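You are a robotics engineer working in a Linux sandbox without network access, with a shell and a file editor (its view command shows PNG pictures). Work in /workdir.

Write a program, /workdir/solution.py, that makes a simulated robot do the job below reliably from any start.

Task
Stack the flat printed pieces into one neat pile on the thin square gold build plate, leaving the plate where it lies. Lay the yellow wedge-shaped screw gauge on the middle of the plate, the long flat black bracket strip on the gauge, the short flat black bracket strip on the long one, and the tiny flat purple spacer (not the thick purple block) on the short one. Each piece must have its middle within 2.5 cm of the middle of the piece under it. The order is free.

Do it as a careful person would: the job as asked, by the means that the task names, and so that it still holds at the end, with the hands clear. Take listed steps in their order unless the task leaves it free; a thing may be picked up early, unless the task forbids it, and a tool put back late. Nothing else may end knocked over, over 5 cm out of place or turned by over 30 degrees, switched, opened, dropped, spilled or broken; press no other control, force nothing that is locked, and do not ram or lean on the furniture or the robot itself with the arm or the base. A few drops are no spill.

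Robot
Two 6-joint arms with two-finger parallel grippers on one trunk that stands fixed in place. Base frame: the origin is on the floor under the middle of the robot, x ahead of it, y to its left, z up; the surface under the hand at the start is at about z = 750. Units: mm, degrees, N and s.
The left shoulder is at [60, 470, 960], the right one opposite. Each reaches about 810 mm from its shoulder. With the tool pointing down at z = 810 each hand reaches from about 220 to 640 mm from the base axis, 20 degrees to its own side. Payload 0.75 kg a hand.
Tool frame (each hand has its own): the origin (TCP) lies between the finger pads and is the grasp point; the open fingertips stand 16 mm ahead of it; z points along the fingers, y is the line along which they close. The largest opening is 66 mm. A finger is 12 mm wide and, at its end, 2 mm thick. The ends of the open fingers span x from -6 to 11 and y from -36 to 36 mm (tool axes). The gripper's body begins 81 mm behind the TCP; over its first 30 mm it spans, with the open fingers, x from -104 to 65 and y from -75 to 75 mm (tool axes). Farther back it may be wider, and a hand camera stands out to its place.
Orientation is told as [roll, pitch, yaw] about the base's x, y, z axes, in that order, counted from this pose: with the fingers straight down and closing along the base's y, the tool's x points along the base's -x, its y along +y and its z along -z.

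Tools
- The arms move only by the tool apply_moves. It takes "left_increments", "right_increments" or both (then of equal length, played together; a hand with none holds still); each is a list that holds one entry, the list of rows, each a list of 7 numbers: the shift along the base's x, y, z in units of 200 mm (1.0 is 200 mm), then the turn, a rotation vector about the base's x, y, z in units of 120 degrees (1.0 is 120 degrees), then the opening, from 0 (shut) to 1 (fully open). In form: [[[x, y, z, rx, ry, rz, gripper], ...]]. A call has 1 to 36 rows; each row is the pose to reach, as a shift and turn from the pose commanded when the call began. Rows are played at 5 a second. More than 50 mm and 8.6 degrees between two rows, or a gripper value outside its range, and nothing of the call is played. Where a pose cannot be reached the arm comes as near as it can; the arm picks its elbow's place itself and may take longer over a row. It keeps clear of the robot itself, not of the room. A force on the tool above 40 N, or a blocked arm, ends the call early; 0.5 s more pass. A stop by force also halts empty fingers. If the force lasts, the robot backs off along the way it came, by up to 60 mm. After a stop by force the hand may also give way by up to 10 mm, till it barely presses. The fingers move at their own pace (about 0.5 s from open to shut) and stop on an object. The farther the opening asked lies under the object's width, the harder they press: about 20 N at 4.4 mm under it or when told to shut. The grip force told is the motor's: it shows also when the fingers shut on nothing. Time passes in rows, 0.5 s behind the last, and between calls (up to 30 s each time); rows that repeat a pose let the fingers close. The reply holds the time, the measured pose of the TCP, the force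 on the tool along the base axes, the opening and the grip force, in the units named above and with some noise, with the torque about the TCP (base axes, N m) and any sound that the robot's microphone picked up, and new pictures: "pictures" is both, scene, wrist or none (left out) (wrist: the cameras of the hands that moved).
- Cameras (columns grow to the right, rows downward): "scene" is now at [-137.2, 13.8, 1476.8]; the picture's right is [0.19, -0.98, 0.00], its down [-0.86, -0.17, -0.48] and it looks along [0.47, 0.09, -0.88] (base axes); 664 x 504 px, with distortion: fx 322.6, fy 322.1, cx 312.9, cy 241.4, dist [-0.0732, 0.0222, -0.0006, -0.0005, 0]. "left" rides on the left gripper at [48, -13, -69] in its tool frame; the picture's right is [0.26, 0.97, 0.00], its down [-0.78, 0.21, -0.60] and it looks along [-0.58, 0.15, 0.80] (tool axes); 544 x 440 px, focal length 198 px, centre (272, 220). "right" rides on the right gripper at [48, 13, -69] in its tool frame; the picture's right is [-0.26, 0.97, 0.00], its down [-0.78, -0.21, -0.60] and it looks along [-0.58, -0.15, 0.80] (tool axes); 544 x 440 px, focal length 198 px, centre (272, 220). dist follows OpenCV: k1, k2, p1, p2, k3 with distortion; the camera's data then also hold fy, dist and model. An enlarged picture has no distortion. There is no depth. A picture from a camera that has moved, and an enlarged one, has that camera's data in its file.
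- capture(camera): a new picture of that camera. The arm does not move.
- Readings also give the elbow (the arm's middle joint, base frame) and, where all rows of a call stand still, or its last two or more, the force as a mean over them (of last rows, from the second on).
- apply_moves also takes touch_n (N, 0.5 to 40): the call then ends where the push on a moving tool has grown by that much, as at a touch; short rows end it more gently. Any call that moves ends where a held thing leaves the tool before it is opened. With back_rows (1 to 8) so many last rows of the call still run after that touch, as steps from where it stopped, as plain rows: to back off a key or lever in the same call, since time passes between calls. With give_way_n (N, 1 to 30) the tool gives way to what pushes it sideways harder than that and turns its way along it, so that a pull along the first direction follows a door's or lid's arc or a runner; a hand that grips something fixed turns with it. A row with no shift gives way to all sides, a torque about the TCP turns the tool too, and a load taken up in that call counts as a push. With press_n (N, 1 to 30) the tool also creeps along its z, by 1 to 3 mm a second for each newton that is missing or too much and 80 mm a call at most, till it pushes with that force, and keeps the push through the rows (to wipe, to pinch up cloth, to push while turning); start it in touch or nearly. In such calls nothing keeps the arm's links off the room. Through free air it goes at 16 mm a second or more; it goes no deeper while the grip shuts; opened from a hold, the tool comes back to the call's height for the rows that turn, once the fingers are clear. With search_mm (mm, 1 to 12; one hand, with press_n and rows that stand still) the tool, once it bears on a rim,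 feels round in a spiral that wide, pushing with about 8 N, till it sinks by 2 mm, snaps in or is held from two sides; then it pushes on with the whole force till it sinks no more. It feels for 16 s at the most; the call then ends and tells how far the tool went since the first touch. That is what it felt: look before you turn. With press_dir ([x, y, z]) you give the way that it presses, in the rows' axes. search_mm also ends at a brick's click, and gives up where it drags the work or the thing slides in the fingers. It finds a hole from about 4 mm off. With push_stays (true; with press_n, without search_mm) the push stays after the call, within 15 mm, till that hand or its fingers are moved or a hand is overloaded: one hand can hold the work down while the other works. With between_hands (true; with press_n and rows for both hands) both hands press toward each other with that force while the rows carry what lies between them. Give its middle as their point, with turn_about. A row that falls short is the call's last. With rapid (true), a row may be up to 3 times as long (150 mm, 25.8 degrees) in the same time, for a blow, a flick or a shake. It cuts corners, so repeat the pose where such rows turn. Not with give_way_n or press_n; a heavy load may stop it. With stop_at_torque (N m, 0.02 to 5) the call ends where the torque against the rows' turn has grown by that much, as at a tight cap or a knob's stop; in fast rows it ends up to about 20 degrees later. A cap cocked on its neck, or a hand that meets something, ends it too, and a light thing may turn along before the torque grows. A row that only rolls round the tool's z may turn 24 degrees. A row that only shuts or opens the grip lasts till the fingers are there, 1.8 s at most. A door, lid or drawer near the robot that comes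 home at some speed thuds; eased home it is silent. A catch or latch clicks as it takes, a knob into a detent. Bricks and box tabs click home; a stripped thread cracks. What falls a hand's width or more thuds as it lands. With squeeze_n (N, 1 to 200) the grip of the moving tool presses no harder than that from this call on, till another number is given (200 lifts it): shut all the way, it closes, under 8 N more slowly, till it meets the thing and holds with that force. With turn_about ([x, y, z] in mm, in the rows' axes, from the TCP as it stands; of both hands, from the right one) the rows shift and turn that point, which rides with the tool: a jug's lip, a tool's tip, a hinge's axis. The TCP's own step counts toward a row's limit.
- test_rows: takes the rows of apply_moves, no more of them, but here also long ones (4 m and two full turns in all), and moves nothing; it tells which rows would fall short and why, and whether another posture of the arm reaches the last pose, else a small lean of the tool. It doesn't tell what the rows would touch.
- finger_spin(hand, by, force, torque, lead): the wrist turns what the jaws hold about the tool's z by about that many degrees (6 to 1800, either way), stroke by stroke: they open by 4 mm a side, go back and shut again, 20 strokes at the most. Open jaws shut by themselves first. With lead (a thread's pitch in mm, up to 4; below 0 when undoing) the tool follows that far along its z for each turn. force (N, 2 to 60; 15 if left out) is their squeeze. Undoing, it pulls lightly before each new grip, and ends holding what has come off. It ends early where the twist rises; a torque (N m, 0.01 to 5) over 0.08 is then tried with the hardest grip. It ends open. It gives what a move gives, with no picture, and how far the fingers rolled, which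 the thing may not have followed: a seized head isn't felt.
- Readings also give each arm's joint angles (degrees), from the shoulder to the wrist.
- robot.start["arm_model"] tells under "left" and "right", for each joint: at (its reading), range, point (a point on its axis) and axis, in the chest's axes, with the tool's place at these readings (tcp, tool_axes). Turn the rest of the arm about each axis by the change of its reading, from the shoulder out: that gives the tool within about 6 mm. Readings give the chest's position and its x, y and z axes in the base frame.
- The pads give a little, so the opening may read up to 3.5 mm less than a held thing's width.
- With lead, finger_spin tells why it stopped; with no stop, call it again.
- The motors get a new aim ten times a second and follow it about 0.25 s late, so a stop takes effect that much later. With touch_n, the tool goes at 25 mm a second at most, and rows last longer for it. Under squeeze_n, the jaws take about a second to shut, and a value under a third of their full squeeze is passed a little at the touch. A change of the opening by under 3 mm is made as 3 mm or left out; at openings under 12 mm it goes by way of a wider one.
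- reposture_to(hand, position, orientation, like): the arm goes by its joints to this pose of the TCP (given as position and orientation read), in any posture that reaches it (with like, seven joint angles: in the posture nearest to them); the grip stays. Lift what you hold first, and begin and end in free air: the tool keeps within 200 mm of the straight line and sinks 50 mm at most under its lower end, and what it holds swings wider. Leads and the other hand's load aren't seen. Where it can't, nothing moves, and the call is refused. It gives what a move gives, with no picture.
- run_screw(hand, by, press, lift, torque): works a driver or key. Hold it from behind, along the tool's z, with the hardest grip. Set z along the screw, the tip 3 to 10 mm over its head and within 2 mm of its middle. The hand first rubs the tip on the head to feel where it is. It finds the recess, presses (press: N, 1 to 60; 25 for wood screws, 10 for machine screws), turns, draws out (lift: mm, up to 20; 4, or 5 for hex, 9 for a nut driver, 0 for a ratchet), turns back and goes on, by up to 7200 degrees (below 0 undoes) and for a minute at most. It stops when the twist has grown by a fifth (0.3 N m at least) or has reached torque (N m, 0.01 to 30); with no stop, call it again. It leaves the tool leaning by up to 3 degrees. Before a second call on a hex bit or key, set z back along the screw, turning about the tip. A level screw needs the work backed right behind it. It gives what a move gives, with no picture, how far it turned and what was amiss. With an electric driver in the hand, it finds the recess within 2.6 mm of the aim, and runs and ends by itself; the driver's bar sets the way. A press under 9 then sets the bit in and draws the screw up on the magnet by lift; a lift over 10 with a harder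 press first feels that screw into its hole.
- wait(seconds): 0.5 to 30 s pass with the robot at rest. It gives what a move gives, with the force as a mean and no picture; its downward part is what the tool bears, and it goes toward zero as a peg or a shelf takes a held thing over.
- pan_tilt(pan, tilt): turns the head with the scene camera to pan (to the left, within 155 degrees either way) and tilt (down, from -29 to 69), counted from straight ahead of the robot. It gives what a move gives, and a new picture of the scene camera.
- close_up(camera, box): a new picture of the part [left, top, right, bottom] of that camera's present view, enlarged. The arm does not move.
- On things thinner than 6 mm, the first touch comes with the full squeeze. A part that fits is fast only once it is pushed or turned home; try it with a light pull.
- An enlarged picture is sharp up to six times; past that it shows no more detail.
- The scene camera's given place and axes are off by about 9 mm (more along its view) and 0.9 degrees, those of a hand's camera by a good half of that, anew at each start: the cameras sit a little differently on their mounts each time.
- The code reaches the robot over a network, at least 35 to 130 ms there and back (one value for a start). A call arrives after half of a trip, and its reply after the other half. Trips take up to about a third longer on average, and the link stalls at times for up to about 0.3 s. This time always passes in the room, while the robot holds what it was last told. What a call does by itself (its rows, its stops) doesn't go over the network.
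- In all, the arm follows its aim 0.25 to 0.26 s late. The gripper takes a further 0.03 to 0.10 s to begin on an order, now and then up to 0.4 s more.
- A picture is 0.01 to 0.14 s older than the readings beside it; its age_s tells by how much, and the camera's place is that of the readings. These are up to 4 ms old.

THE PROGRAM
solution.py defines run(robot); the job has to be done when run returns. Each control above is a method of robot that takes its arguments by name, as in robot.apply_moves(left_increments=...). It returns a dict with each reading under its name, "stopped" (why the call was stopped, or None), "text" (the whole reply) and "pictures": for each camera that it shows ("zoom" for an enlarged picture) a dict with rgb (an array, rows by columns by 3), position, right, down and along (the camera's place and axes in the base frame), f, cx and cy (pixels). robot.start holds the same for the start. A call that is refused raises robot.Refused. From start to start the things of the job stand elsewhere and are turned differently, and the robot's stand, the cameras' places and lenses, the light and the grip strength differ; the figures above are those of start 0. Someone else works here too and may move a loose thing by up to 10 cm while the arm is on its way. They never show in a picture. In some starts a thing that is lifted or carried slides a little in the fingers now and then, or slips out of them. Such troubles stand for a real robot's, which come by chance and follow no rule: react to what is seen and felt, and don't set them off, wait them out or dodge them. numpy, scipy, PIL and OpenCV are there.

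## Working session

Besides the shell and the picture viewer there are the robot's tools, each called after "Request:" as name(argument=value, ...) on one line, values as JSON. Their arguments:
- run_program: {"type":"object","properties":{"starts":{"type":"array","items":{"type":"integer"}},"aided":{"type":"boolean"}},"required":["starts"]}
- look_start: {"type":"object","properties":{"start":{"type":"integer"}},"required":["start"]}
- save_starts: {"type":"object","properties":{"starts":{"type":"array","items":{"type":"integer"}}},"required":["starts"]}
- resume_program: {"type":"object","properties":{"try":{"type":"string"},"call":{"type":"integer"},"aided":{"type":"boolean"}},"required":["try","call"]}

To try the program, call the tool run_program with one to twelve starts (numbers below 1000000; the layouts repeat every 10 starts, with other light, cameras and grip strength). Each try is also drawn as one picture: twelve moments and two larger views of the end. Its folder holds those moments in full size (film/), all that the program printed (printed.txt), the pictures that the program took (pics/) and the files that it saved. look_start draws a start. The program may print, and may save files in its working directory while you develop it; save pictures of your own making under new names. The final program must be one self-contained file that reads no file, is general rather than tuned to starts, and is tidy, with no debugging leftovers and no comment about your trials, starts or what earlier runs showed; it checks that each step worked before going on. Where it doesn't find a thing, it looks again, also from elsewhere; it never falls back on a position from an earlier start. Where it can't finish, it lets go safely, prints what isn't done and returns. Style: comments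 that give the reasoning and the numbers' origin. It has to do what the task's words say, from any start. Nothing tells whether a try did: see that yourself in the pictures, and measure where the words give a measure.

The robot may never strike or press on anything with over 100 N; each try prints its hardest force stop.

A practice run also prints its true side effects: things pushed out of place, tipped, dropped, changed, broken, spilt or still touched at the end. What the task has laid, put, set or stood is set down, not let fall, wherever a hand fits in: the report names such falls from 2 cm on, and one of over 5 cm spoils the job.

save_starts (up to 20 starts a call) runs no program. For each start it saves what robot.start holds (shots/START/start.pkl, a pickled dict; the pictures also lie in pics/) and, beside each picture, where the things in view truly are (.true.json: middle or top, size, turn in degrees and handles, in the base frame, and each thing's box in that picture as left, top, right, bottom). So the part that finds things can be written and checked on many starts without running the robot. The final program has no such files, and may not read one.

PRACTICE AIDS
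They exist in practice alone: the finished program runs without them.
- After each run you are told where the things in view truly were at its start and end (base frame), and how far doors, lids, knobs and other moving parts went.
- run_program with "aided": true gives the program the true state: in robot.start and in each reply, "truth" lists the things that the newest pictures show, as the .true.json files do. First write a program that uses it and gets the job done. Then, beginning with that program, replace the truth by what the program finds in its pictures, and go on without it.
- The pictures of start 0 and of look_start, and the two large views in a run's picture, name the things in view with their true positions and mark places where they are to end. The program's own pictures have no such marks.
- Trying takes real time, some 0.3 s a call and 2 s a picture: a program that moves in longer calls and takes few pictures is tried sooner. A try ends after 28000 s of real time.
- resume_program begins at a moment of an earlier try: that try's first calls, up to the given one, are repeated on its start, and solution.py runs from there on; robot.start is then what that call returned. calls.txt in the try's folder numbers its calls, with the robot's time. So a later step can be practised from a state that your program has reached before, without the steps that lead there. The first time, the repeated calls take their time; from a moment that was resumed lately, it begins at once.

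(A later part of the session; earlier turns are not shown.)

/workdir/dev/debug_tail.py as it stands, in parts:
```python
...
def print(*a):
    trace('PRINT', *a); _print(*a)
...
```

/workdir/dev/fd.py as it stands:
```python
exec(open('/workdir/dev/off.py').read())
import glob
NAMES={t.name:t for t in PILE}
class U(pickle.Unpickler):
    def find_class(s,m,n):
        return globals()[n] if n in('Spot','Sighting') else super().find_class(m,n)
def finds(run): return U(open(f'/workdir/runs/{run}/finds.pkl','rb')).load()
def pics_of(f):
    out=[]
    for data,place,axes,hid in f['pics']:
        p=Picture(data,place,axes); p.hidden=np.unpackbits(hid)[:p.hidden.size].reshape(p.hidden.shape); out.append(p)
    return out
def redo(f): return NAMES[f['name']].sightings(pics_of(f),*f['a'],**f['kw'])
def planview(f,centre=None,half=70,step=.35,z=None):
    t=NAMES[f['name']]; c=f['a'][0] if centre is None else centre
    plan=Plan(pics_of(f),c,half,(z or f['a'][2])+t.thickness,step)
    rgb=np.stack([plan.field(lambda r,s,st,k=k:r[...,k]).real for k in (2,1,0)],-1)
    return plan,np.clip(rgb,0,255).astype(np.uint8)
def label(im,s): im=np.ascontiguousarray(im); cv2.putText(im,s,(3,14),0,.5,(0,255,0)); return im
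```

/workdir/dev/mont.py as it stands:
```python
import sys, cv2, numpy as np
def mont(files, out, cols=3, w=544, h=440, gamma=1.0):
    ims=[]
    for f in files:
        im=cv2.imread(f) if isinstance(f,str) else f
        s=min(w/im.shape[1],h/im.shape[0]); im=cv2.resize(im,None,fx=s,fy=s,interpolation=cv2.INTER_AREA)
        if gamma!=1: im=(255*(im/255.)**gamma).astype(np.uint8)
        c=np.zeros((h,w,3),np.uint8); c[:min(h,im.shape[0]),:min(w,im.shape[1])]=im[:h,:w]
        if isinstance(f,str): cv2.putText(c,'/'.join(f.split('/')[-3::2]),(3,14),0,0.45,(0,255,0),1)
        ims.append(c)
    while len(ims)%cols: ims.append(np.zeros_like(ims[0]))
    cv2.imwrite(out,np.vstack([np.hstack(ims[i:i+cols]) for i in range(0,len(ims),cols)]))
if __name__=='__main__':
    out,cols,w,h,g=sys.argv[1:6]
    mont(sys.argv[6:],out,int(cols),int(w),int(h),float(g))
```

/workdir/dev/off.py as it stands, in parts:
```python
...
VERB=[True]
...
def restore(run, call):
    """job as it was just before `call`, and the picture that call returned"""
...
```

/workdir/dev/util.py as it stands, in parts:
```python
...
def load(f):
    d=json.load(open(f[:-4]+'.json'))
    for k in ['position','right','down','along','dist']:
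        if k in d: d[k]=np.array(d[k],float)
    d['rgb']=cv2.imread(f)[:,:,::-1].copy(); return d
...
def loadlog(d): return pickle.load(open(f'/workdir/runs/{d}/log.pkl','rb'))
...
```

```bash
cd /workdir; python3 dev/ev.py 017_start36 120 480 b | cut -c1-190; grep -n "STOPPED\|note" runs/017_start36/trace.txt | head -3
```

```text
      T long [347, -188, 751] 0 0 [750, 753]
123 shut 14.8 25.1 [-0.4 -0.1 -1.1]
      T long [327, -136, 752] 32 0 [751, 754]
128 PRINT the right arm was stopped: stopped in row 9 right hand: the held thing left the tool; the commanded pose
140 anywhere long [329. -136.3 32.4] 0.64
      T gauge [334, -52, 753] -97 0 [751, 754] | plate [330, -41, 751] 174 0 [750, 751] | long [328, -136, 753] 32 0 [751, 754]
158 shut 15.1 24.4 [0.4 -0. -1.3]
      T long [341, -48, 780] 104 0 [779, 781]
165 DROP long [15.3 2.2]
      T long [346, -48, 754] 107 14 [751, 757]
166 PRINT test drop.
177 anywhere long [349.9 -48.8 -73.7] 0.55
177 grip long right [0. 0. 180.] [0. 0. 106.3 106.3]
179 grip long right [0. 0. 180.] [0. 0. 106.4 106.4]
181 note slide to [366.2 -32.5 -73.5]
      T long [346, -48, 754] 107 13 [751, 757]
198 note pressing [349.3 -45.8 752.5] [-4.5, -9.8, 3.7]
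      T gauge [337, -49, 753] -97 0 [751, 754] | plate [333, -38, 751] 174 0 [750, 751] | long [349, -44, 754] 107 13 [751, 757]
199 note slid [364.3 -34.1 748.5] [-13.3, -18.2, 6.8]
200 PRINT the long had to be slid into the open.
212 again long 12 [366.2 -32.5 -73.5] 750.1 -> [353.6 -44.8 -73.7] 0.59
212 again gauge 12 [328.5 -51.4 -97.6] 750.1 -> [331.3 -48.6 -97.3] 0.89
212 again plate 12 [332.1 -45.3 -96.7] 749.1 -> [335.2 -42.2 -96.7] 0.86
212 grip long right [0. 0. 0.] [0. 0. -73.7 -73.7]
214 grip long right [0. 0. 0.] [0. 0. -73.1 -73.1]
216 note slide to [370.4 -29.9 -73.4]
      T long [349, -44, 754] 107 12 [751, 757] | gauge [337, -49, 753] -97 1 [750, 755]
230 note pressing [352.2 -45.7 752.6] [-1.3, -1.6, 6.8]
      T gauge [340, -46, 753] -97 0 [751, 754] | plate [336, -35, 751] 174 0 [750, 751] | long [353, -39, 754] 107 11 [751, 757]
231 note slid [368.8 -29.7 748.5] [-14.1, -17.9, 7.2]
232 PRINT the long had to be slid into the open.
244 again long 12 [370.4 -29.9 -73.4] 750.1 -> [357. -39.9 -72.7] 0.57
244 again gauge 12 [331.3 -48.6 -97.3] 750.1 -> [334.3 -45.4 -97.4] 0.89
244 again plate 12 [335.2 -42.2 -96.7] 749.1 -> [338.3 -39.1 -96.5] 0.85
244 grip long left [0. 0. 0.] [0. 6. -72.7 -72.7]
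246 grip long left [0. 0. 0.] [0. 6. -73. -73.]
248 note slide to [371.9 -27.1 -73. ]
261 note pressing [358.1 -41.6 754.1] [-1.8, 4, 7.4]
      T long [361, -35, 752] 107 0 [751, 754]
262 note slid [369.8 -34.1 752.9] [12.3, -23.2, 2.5]
      T long [363, -29, 752] 107 0 [751, 754]
263 PRINT the long had to be slid into the open.
276 again long 12 [371.9 -27.1 -73. ] 750.1 -> [364.4 -29.7 -73.2] 0.69
      T long [362, -29, 753] 107 0 [751, 754]
290 shut 14.8 25.1 [-0.9 1.7 -0. ]
      T long [304, -59, 783] 93 0 [781, 784]
295 again gauge 8 [334.4 -45.3 -97.3] 750.1 -> [335.5 -51. -97.5] 0.71
      T long [332, -47, 756] 93 0 [754, 757]
311 eased [-0.1 -0.7 0.1] 14.8
      T long [332, -47, 755] 93 0 [754, 757] | short [424, 203, 751] 0 1 [750, 753]
333 shut 11.8 24.7 [1.2 -0.3 0.4]
      T short [363, 59, 752] -44 0 [751, 754]
339 PRINT the left arm was stopped: stopped in row 13 left hand: the held thing left the tool; the commanded pose 
351 anywhere short [366.8 58.5 -45.5] 0.77
      T gauge [342, -43, 753] -97 0 [751, 754] | long [335, -43, 755] 92 0 [754, 757] | plate [339, -31, 751] 173 0 [750, 751] | short [363, 59, 753] -43 0 [752, 754]
368 shut 12 25.1 [0.3 -0.7 1. ]
      T short [300, -54, 778] -88 1 [777, 780]
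374 again long 8 [335.4 -48. -88.1] 753.1 -> [337.5 -43.3 -87.7] 0.69
      T short [320, -29, 777] -93 0 [776, 779]
375 DROP short [-15.3 14.2]
      T short [315, -30, 755] -94 19 [751, 758]
376 PRINT test drop.
387 anywhere short [317.2 -30.2 85.4] 0.69
387 again gauge 12 [333.1 -45.2 -96.2] 750.1 -> [335.5 -42.6 -97.4] 0.89
387 again plate 12 [338.5 -39.6 -96.5] 749.1 -> [340.8 -35.4 -97.6] 0.86
387 grip short right [0. 0. 0.] [0. 0. 85.4 85.4]
389 grip short right [0. 0. 0.] [0. 0. 85.1 85.1]
391 note slide to [290.7 -19.1 85.7]
      T long [335, -43, 755] 92 0 [754, 756] | short [315, -30, 755] -94 18 [751, 758]
405 note pressing [317.3 -28.3 753.6] [-2.9, -3.1, 6.8]
      T plate [338, -31, 751] 173 0 [750, 751] | long [334, -42, 755] 92 0 [754, 757] | short [314, -29, 754] -95 18 [751, 758]
406 note slid [298. -18.3 748.9] [9.7, 9.2, 8.6]
      T gauge [340, -43, 753] -97 0 [751, 754] | plate [336, -31, 751] 173 0 [750, 751] | long [332, -42, 755] 92 0 [754, 757] | short [312, -29, 754] -97 18 [751, 757]
407 PRINT the short had to be slid into the open.
420 again short 12 [290.7 -19.1 85.7] 750.1 -> None best [301.1, -27.6, 84.3], 0.0
420 anywhere short [315.1 -29.5 82.3] 0.7
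420 grip short right [0. 0. 0.] [0. 0. 82.3 82.3]
422 grip short right [0. 0. 0.] [0. 0. 82.7 82.7]
424 note slide to [291.2 -20.1 83. ]
      T long [332, -42, 755] 92 0 [754, 756] | short [312, -29, 754] -97 17 [751, 757]
438 note pressing [314.3 -28.6 753.5] [-1.6, -2.3, 6.9]
      T long [332, -42, 755] 92 0 [754, 757] | short [312, -29, 754] -97 18 [751, 757]
439 note slid [295.4 -19.9 748.6] [8.5, 11.3, 6.5]
      T short [311, -29, 754] -97 17 [751, 757]
440 PRINT the short had to be slid into the open.
453 again short 12 [291.2 -20.1 83. ] 750.1 -> None best [300. , -29.4, 83.6], 0.0
453 anywhere short [314.8 -29.4 82.3] 0.71
453 grip short left [0. 0. 180.] [0. 0. -97.7 -97.7]
455 grip short left [0. 0. 180.] [0. 0. -98. -98.]
457 note slide to [291.2 -21.2 81.9]
      T long [332, -42, 755] 92 0 [754, 756]
471 note pressing [314.8 -30.2 754.4] [-4.4, 7.9, 6.6]
      T gauge [339, -42, 753] -97 0 [751, 754] | plate [335, -30, 751] 173 0 [750, 751] | long [331, -42, 755] 92 0 [754, 757] | short [310, -28, 754] -97 16 [751, 757]
472 note slid [298.7 -24.7 749.7] [12.6, -18.8, 2.2]
      T gauge [338, -42, 753] -97 0 [751, 754] | plate [334, -30, 751] 173 0 [750, 751] | long [330, -42, 755] 92 0 [754, 757] | short [309, -28, 754] -97 16 [751, 757]
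473 PRINT the short had to be slid into the open.
67:[61] STOPPED stopped in row 5 (left hand): the held thing left the tool; the commanded pose is now the measured one
171:[128] STOPPED stopped in row 9 (right hand): the held thing left the tool; the commanded pose is now the measured one
257:[181] note slide to [366.2 -32.5 -73.5]
```

```bash
cd /workdir; python3 dev/ev.py 017_start38 60 200 b | cut -c1-190; python3 dev/ev.py 017_start31 110 200 b | cut -c1-190
```

```text
      T gauge [478, -7, 775] 153 0 [773, 777]
62 again plate 8 [467.6 -33. 182.3] 747 -> [460.5 -33.4 183.7] 0.73
      T gauge [445, -32, 777] 169 0 [776, 779]
63 DROP gauge [-2.6 -19.4]
      T gauge [444, -32, 753] 168 0 [751, 754]
64 PRINT test drop.
75 anywhere gauge [447. -28.8 167.1] 0.77
      T gauge [445, -30, 753] 168 0 [751, 754] | plate [463, -23, 751] -87 0 [750, 751]
94 shut 31.5 33.3 [1.8 1.6 0. ]
      T gauge [462, -70, 779] 154 1 [776, 781]
99 again plate 8 [467.7 -32.9 182.3] 747 -> [474.1 -31.8 181.6] 0.89
      T gauge [462, -33, 753] 153 0 [752, 755]
117 eased [1. 1.4 0.5] 31.3
      T gauge [462, -33, 753] 153 0 [751, 754] | long [501, -153, 751] 0 0 [750, 753]
138 shut 14.8 33.1 [2.3 1.3 0.5]
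      T long [462, -43, 779] -19 0 [777, 780]
145 DROP long [-0.7 -18.5]
      T long [462, -43, 755] -17 5 [751, 758]
146 PRINT test drop.
157 anywhere long [466.1 -48.8 -18.1] 0.63
157 again plate 12 [467.7 -32.9 182.3] 747 -> [468.6 -28.3 182. ] 0.89
157 grip long right [0. 0. 0.] [0. 9. -18.1 -18.1]
159 grip long right [0. 0. 0.] [0. 9. -18. -18.]
161 note slide to [446.8 -81.1 -17.7]
      T gauge [463, -32, 753] 153 0 [751, 754] | long [463, -43, 755] -18 5 [751, 758]
175 note pressing [464.9 -50. 752.9] [-2.1, -2.9, 5.9]
      T gauge [450, -51, 753] 166 0 [751, 754] | plate [463, -24, 751] -87 0 [750, 751] | long [452, -62, 754] -4 5 [751, 758]
176 note slid [453.5 -71.3 753. ] [14.5, 19.3, 7]
      T gauge [444, -60, 753] 170 0 [751, 754] | long [446, -71, 754] 0 4 [751, 758]
177 PRINT the long had to be slid into the open.
190 again long 12 [446.8 -81.1 -17.7] 748 -> [449.2 -76.7 -1. ] 0.63
190 again gauge 12 [466.7 -30.6 151.6] 748 -> None best [471.9, -43.9, 171.2], -0.07
190 anywhere gauge [445.6 -57.5 169. ] 0.77
190 grip long right [0. 0. 180.] [0. 0. 179. 179.]
193 again long 25 [449.2 -76.7 -1. ] 748 -> [445.9 -75.8 -1.3] 0.7
193 grip long right [0. 0. 180.] [0. 0. 178.7 178.7]
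195 note slide to [439.6 -111.3 -1.4]
113 anywhere long [328.1 -73.5 -80.1] 0.61
113 again gauge 12 [325.9 -71.1 -102.4] 749.7 -> [320.8 -70. -102.3] 0.74
      T short [420, 136, 751] 0 0 [750, 753]
130 shut 11.9 33.1 [-0.2 0.4 -1.4]
      T short [328, -80, 780] -67 1 [778, 781]
138 DROP short [9.1 -19.8]
      T short [331, -80, 758] -74 0 [757, 759]
139 PRINT test drop.
150 anywhere short [320.8 -41.1 -77.6] 0.52
      T long [322, -50, 755] 101 0 [754, 756] | short [327, -53, 758] -76 1 [756, 759]
168 shut 0 22.8 [2. 3.1 1.6]
      T short [327, -54, 758] -76 0 [757, 759] | long [322, -50, 755] 101 0 [754, 757]
170 PRINT the fingers did not close on the short .
182 again short 12 [322.5 -41. -79.6] 754.7 -> None best [314.9, -47.5, -102.6], 0.17
182 anywhere short [327.5 -56.2 -76.5] 0.51
182 again long 12 [328.3 -73.3 -80.5] 752.7 -> None best [326. , -60.8, -77.3], 0.2
182 anywhere long [323.4 -52.7 -79.3] 0.59
182 again gauge 12 [320.7 -70. -102.3] 749.7 -> [324.8 -70.8 -102.1] 0.88
182 PRINT neither arm reaches both the short and its place.
189 PRINT neither arm reaches both the short and its place.
196 PRINT neither arm reaches both the short and its place.
```

```bash
cd /workdir; awk -F'[][]' '$2>=193' runs/017_start38/trace.txt | cut -c1-210 | grep -v "   J\|best" | sed -n '1,12p;50,75p'; python3 - <<'E'
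import sys; sys.path.insert(0,'dev')
from util import loadlog
import numpy as np
log=loadlog('017_start38')
for i in (-3,-2,-1):
    n,kw,r=log[i]; print(len(log)+i,n,r.get('right_position'),r.get('right_orientation'),r.get('right_joint angles'))
print(log[0][2]['arm_model']['right']['range'])
E
```

```text
[193] again long flat bracket 25 [449.2 -76.7  -1. ] 748.0 -> [445.9 -75.8  -1.3]
[193] grip long flat bracket right [  0.   0. 180.] [  0.    0.  178.7 178.7]
[195] again long flat bracket 12 [445.9 -75.8  -1.3] 748.0 -> [445.8 -75.9  -1.4]
[195] note slide to [ 439.6 -111.3   -1.4]
[197] down [-34.7 -82.2  90.3] [-0.9, 1.0, 4.7]
[198] down [-33.9 -81.4  89.2] [-0.6, -0.2, 5.3]
[199] down [-34.1 -80.5  84.9] [1.6, 3.0, 5.9]
[200] down [-36.1 -82.9  75.8] [5.8, 6.5, 3.7]
[201] down [-39.1 -84.5  69.6] [6.7, 6.0, 2.7]
[202] down [-45.1 -90.3  55.6] [12.7, 12.0, -3.5]
[202] retry descent
[204] down [ -42.  -106.5   46.8] [12.2, 7.6, -9.1]
241 apply_moves [86.5, 1.2, 1037.3] [-114.1, -24.9, -107.6] [63.7, 33.8, 0.0, 101.4, 107.0, 103.9, 163.4]
242 apply_moves [96.1, 7.9, 1041.8] [-111.0, -22.1, -109.7] [62.5, 33.8, 0.0, 98.2, 104.9, 102.5, 163.1]
243 apply_moves [96.6, 8.9, 1041.6] [-110.7, -22.1, -109.9] [62.5, 33.8, 0.0, 98.1, 104.8, 102.2, 163.1]
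[[-175.0, 175.0], [-104.0, 70.0], [0.0, 0.0], [2.0, 178.0], [-175.0, 175.0], [-105.0, 126.0], [-175.0, 175.0]]
```

```bash
cd /workdir; python3 - <<'E'
import sys; sys.path.insert(0,'dev')
from util import loadlog
import numpy as np
log=loadlog('017_start38')
for i in list(range(186,216)):
    n,kw,r=log[i]
    if 'clock' in r: print(i,n[:5],len(list(kw.values())[0][0]) if n=='apply_moves' else '', r.get('right_position'),r.get('right_orientation'),r.get('right_joint angles'), (r.get('stopped') or '')[:30])
print(log[194][2]['text'][:700])
E
grep -n "^\[19[0-6]\]    J" runs/017_start38/trace.txt | cut -c1-220
```

```text
191 apply 36 [408.2, -155.0, 863.0] [-0.1, 0.1, -133.2] [42.1, 29.2, 0.0, 86.4, 0.2, 64.1, 175.2] 
192 apply 1 [408.3, -154.8, 863.1] [-0.1, 0.2, -133.2] [42.1, 29.3, 0.0, 86.4, 0.2, 64.1, 175.2] 
194 apply 11 [408.4, -153.7, 861.0] [-0.4, 0.2, -133.6] [42.1, 29.6, 0.0, 86.3, 0.4, 63.9, 175.4] 
196 apply 4 [408.7, -153.5, 861.1] [-0.4, 0.3, -133.6] [42.1, 29.6, 0.0, 86.2, 0.4, 63.9, 175.4] 
197 apply 25 [409.6, -152.6, 861.1] [-0.6, 0.6, -133.8] [42.0, 29.6, 0.0, 86.2, 0.7, 63.5, 175.4] 
198 apply 25 [410.4, -152.1, 860.0] [-1.3, 0.9, -134.4] [41.7, 29.7, 0.0, 86.2, 1.5, 63.2, 175.3] 
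199 apply 26 [410.2, -151.5, 855.7] [-2.2, 1.5, -135.3] [41.3, 29.8, 0.0, 87.0, 2.6, 61.8, 175.3] 
200 apply 25 [408.2, -154.2, 846.5] [-3.0, 1.9, -136.4] [40.9, 29.8, 0.0, 89.0, 3.6, 59.4, 175.5] 
201 apply 25 [405.3, -156.0, 840.2] [-3.9, 2.0, -137.4] [40.6, 29.8, 0.0, 90.4, 4.6, 58.0, 175.4] 
202 apply 24 [399.6, -162.5, 826.0] [-5.9, 2.2, -139.8] [39.6, 29.8, 0.0, 93.8, 7.3, 54.4, 175.1] 
203 apply 4 [404.6, -149.3, 836.4] [-7.1, 3.8, -140.3] [39.9, 29.8, 0.0, 91.7, 8.7, 54.9, 175.1] 
204 apply 22 [395.3, -188.7, 811.7] [-32.9, 15.9, -176.8] [30.0, 21.7, 0.0, 122.7, 74.6, 23.3, 134.6] 
205 apply 26 [216.2, -127.2, 1147.0] [-146.0, 4.8, -159.0] [49.4, 17.7, 0.0, 127.2, 140.8, 123.9, 121.6] 
206 apply 36 [232.9, -34.6, 1060.4] [-116.7, -15.3, -137.6] [46.2, 28.5, 0.0, 109.0, 115.7, 101.5, 149.5] 
207 apply 36 [83.9, -154.5, 906.5] [-81.8, -51.6, -111.8] [50.6, 29.9, 0.0, 122.6, 66.3, 96.2, 166.9] 
208 apply 22 [69.8, -211.2, 883.5] [-73.1, -59.1, -109.8] [49.4, 30.0, 0.0, 127.3, 53.9, 94.7, 168.5] 
209 apply 36 [109.2, -27.3, 880.1] [-65.1, -33.1, -130.2] [58.9, 34.7, 0.0, 103.2, 72.3, 78.1, 168.7] 
210 apply 36 [145.2, 38.5, 887.9] [-68.3, -8.2, -136.5] [60.0, 35.7, 0.0, 98.0, 82.6, 65.9, 149.1] 
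211 apply 15 [160.5, 30.8, 900.7] [-69.7, 0.2, -137.7] [58.0, 32.8, 0.0, 101.6, 85.7, 64.8, 139.1] 
212 apply 36 [220.9, 65.2, 912.4] [-64.0, -1.9, -147.3] [56.0, 34.7, 0.0, 90.4, 79.0, 57.8, 155.3] 
213 apply 34 [189.0, 73.1, 880.6] [-76.1, -9.3, -141.0] [57.1, 44.6, 0.0, 88.3, 90.5, 69.1, 148.5] 
214 apply 36 [322.7, 180.4, 938.8] [-75.8, 11.7, -153.3] [54.2, 60.7, 0.0, 42.4, 81.7, 57.7, 161.0] 
215 apply 31 [345.3, 142.3, 886.9] [-67.6, 13.9, -149.4] [50.7, 60.2, 0.0, 48.6, 75.3, 59.9, 155.1] 
clock: 288.9
left_position: [298.6, 400.2, 996.9]
left_orientation: [0.4, 0.7, 0.1]
left_ft_force: [-0.6, -0.5, 0.8]
left_wrist_torque: [0.0, 0.02, -0.02]
left_gripper_width: 38.9
left_grasp_force: 0.0
left_joint angles: [16.4, -19.0, 0.0, 121.8, -0.1, 78.0, 16.5]
left_elbow: [20.1, 482.0, 1263.3]
right_position: [408.4, -153.7, 861.0]
right_orientation: [-0.4, 0.2, -133.6]
right_ft_force: [-13.4, -12.5, 0.1]
right_wrist_torque: [0.27, -0.29, -0.02]
right_gripper_width: 11.8
right_grasp_force: 0.0
right_joint angles: [42.1, 29.6, 0.0, 86.3, 0.4, 63.9, 175.4]
right_elbow: [208.0, -335.9, 1192.0]
right hand out of reach, approached as far as the arm can: row 1 (row 1: joint 6 at its end (1 is 
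287:[192]    J r 36 want [ 30.15  66.93 -64.65  -1.1   -4.38 208.87] got [ 25.58  48.75 -35.9    0.33 -13.51 158.88] trail [ -4.57 -20.41  29.95   1.26  -9.38 -50.14]
291:[194]    J r 10 want [  4.9   22.1  -25.66  -1.43   2.12  50.69] got [-0.04  0.33 -0.13  0.33 -0.18  0.22] trail [  -9.5   -42.17   55.48    3.02  -11.68 -100.62]
```

```bash
cd /workdir; python3 - <<'E'
import sys; sys.path.insert(0,'dev')
from util import loadlog
import numpy as np, glob
log=loadlog('017_start38')
print(log[191][2]['text'][600:1500]); print(log[191][2].keys())
E
grep -n "limits" dev/p*.py; cat > dev/t.py <<'E'
exec(open('/workdir/dev/fd.py').read())
VERB[0]=False
job,pic,log=restore('017_start31',183)
print({t.name:np.round(p,1) for t,p in job.spots.items()})
snap=pickle.load(open('/workdir/runs/017_start31/snap.pkl','rb'))
st=snap[184]; print(st['spots'],st['homes'],st['order'])
E
python3 dev/t.py; python3 dev/ev.py 017_start31 41 113 | cut -c1-170
```

```text
.1]
right hand out of reach, approached as far as the arm can: row 28 (row 28: joint 6 at its end (1 is at the shoulder); short by 12.0 mm and 5.0 degrees)
right joints allow a turn about the tool's z of: [0.0, -350.0]
chest position: [-0.1, -0.1, 960.1]
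chest axes: [[1.0, 0.0, 0.0], [0.0, 1.0, 0.0], [0.0, 0.0, 1.0]]
head pan, tilt: [-0.1, 55.9]
dict_keys(['stopped', 'text', 'clock', 'left_position', 'left_orientation', 'left_ft_force', 'left_wrist_torque', 'left_gripper_width', 'left_grasp_force', 'left_joint angles', 'left_elbow', 'right_position', 'right_orientation', 'right_ft_force', 'right_wrist_torque', 'right_gripper_width', 'right_grasp_force', 'right_joint angles', 'right_elbow', 'right hand out of reach, approached as far as the arm can', "right joints allow a turn about the tool's z of", 'chest position', 'chest axes', 'head pan, tilt', 'truth', 'pictures'])
dev/p3_arm.py:57:        self.model_angles, self.limits, self.pivots, self.hinges = (
{'gold build plate': array([318.3, -64.6,  -2.4]), 'purple spacer': array([ 358.5, -317.9,   21.6]), 'screw gauge': array([ 324.8,  -70.8, -102.1]), 'long flat bracket': array([323.4, -52.7, -79.3]), 'short flat bracket': array([327.5, -56.2, -76.5])}
{'gold build plate': (np.float64(318.34039430407586), np.float64(-64.6264362505143), np.float64(-2.4158221158283357)), 'purple spacer': (358.5415344238281, -317.933349609375, 21.571306228637695), 'screw gauge': (np.float64(324.8297030777793), np.float64(-70.82029692222079), np.float64(-102.07595854524986)), 'long flat bracket': (np.float64(323.4424541472779), np.float64(-52.69504585272207), np.float64(-79.31241619715362)), 'short flat bracket': (np.float64(327.46972101218216), np.float64(-56.19277898781787), np.float64(-76.5497746394872))} {'purple spacer': (358.467529296875, -317.9762878417969, 22.067899703979492), 'short flat bracket': (np.float64(421.6197210121821), np.float64(133.06972101218207), np.float64(0.1584175126475318)), 'long flat bracket': (np.float64(403.5049541472779), np.float64(-172.83254585272203), np.float64(-0.02384234471072233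)), 'screw gauge': (np.float64(355.33938123111176), np.float64(141.9518812311117), np.float64(-90.09603298715007))} ['gold build plate', 'purple spacer', 'screw gauge', 'long flat bracket', 'short flat bracket']
41 anywhere spacer [358.5 -318. 22.1] 0.93
41 anywhere short [421.6 133.1 0.2] 0.8
41 anywhere long [403.5 -172.8 -0. ] 0.88
41 anywhere gauge [355.3 142. -90.1] 0.9
41 grip gauge left [-15.1 -6.8 9. ] [23.8 3. -81.1 -82.3]
43 again gauge 25 [355.3 142. -90.1] 748.7 -> [356.6 142.8 -89.8] 0.85
43 grip gauge left [-15.1 -6.8 9. ] [23.8 3. -80.8 -82.3]
      T gauge [361, 145, 752] -89 0 [750, 753]
59 shut 23.1 33.3 [-1.7 0.6 -1.3]
      T gauge [294, -81, 781] -95 2 [778, 783]
65 again plate 8 [318.3 -64.6 -2.3] 748.7 -> [318.7 -65. -2.6] 0.92
      T gauge [333, -70, 780] -102 3 [777, 784]
66 DROP gauge [15.3 -13.5]
      T gauge [333, -70, 753] -102 0 [751, 754]
67 PRINT test drop.
78 anywhere gauge [325.9 -71.1 -102.4] 0.9
78 grip long right [16. 0. 0.] [15.5 0. -0. 86.6]
80 again long 25 [403.6 -172.8 -0. ] 748.7 -> [402.9 -172.3 -0.1] 0.84
80 grip long right [24. 0. 0.] [15.5 0. -0.1 86.6]
      T long [402, -170, 751] 0 0 [750, 753]
95 shut 14.7 32.6 [-0.5 -0.9 -1.3]
      T long [293, -56, 783] 86 1 [781, 785]
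100 again gauge 8 [325.9 -71.1 -102.4] 749.7 -> [326.7 -77.1 -100.9] 0.9
      T long [326, -72, 780] 99 1 [778, 782]
101 DROP long [0.7 -6. ]
      T long [327, -71, 755] 100 0 [754, 757]
102 PRINT test drop.
113 anywhere long [328.1 -73.5 -80.1] 0.61
113 again gauge 12 [325.9 -71.1 -102.4] 749.7 -> [320.8 -70. -102.3] 0.74
113 grip short left [-8. 0. 0.] [12.5 9. 0.2 -80.1]
```

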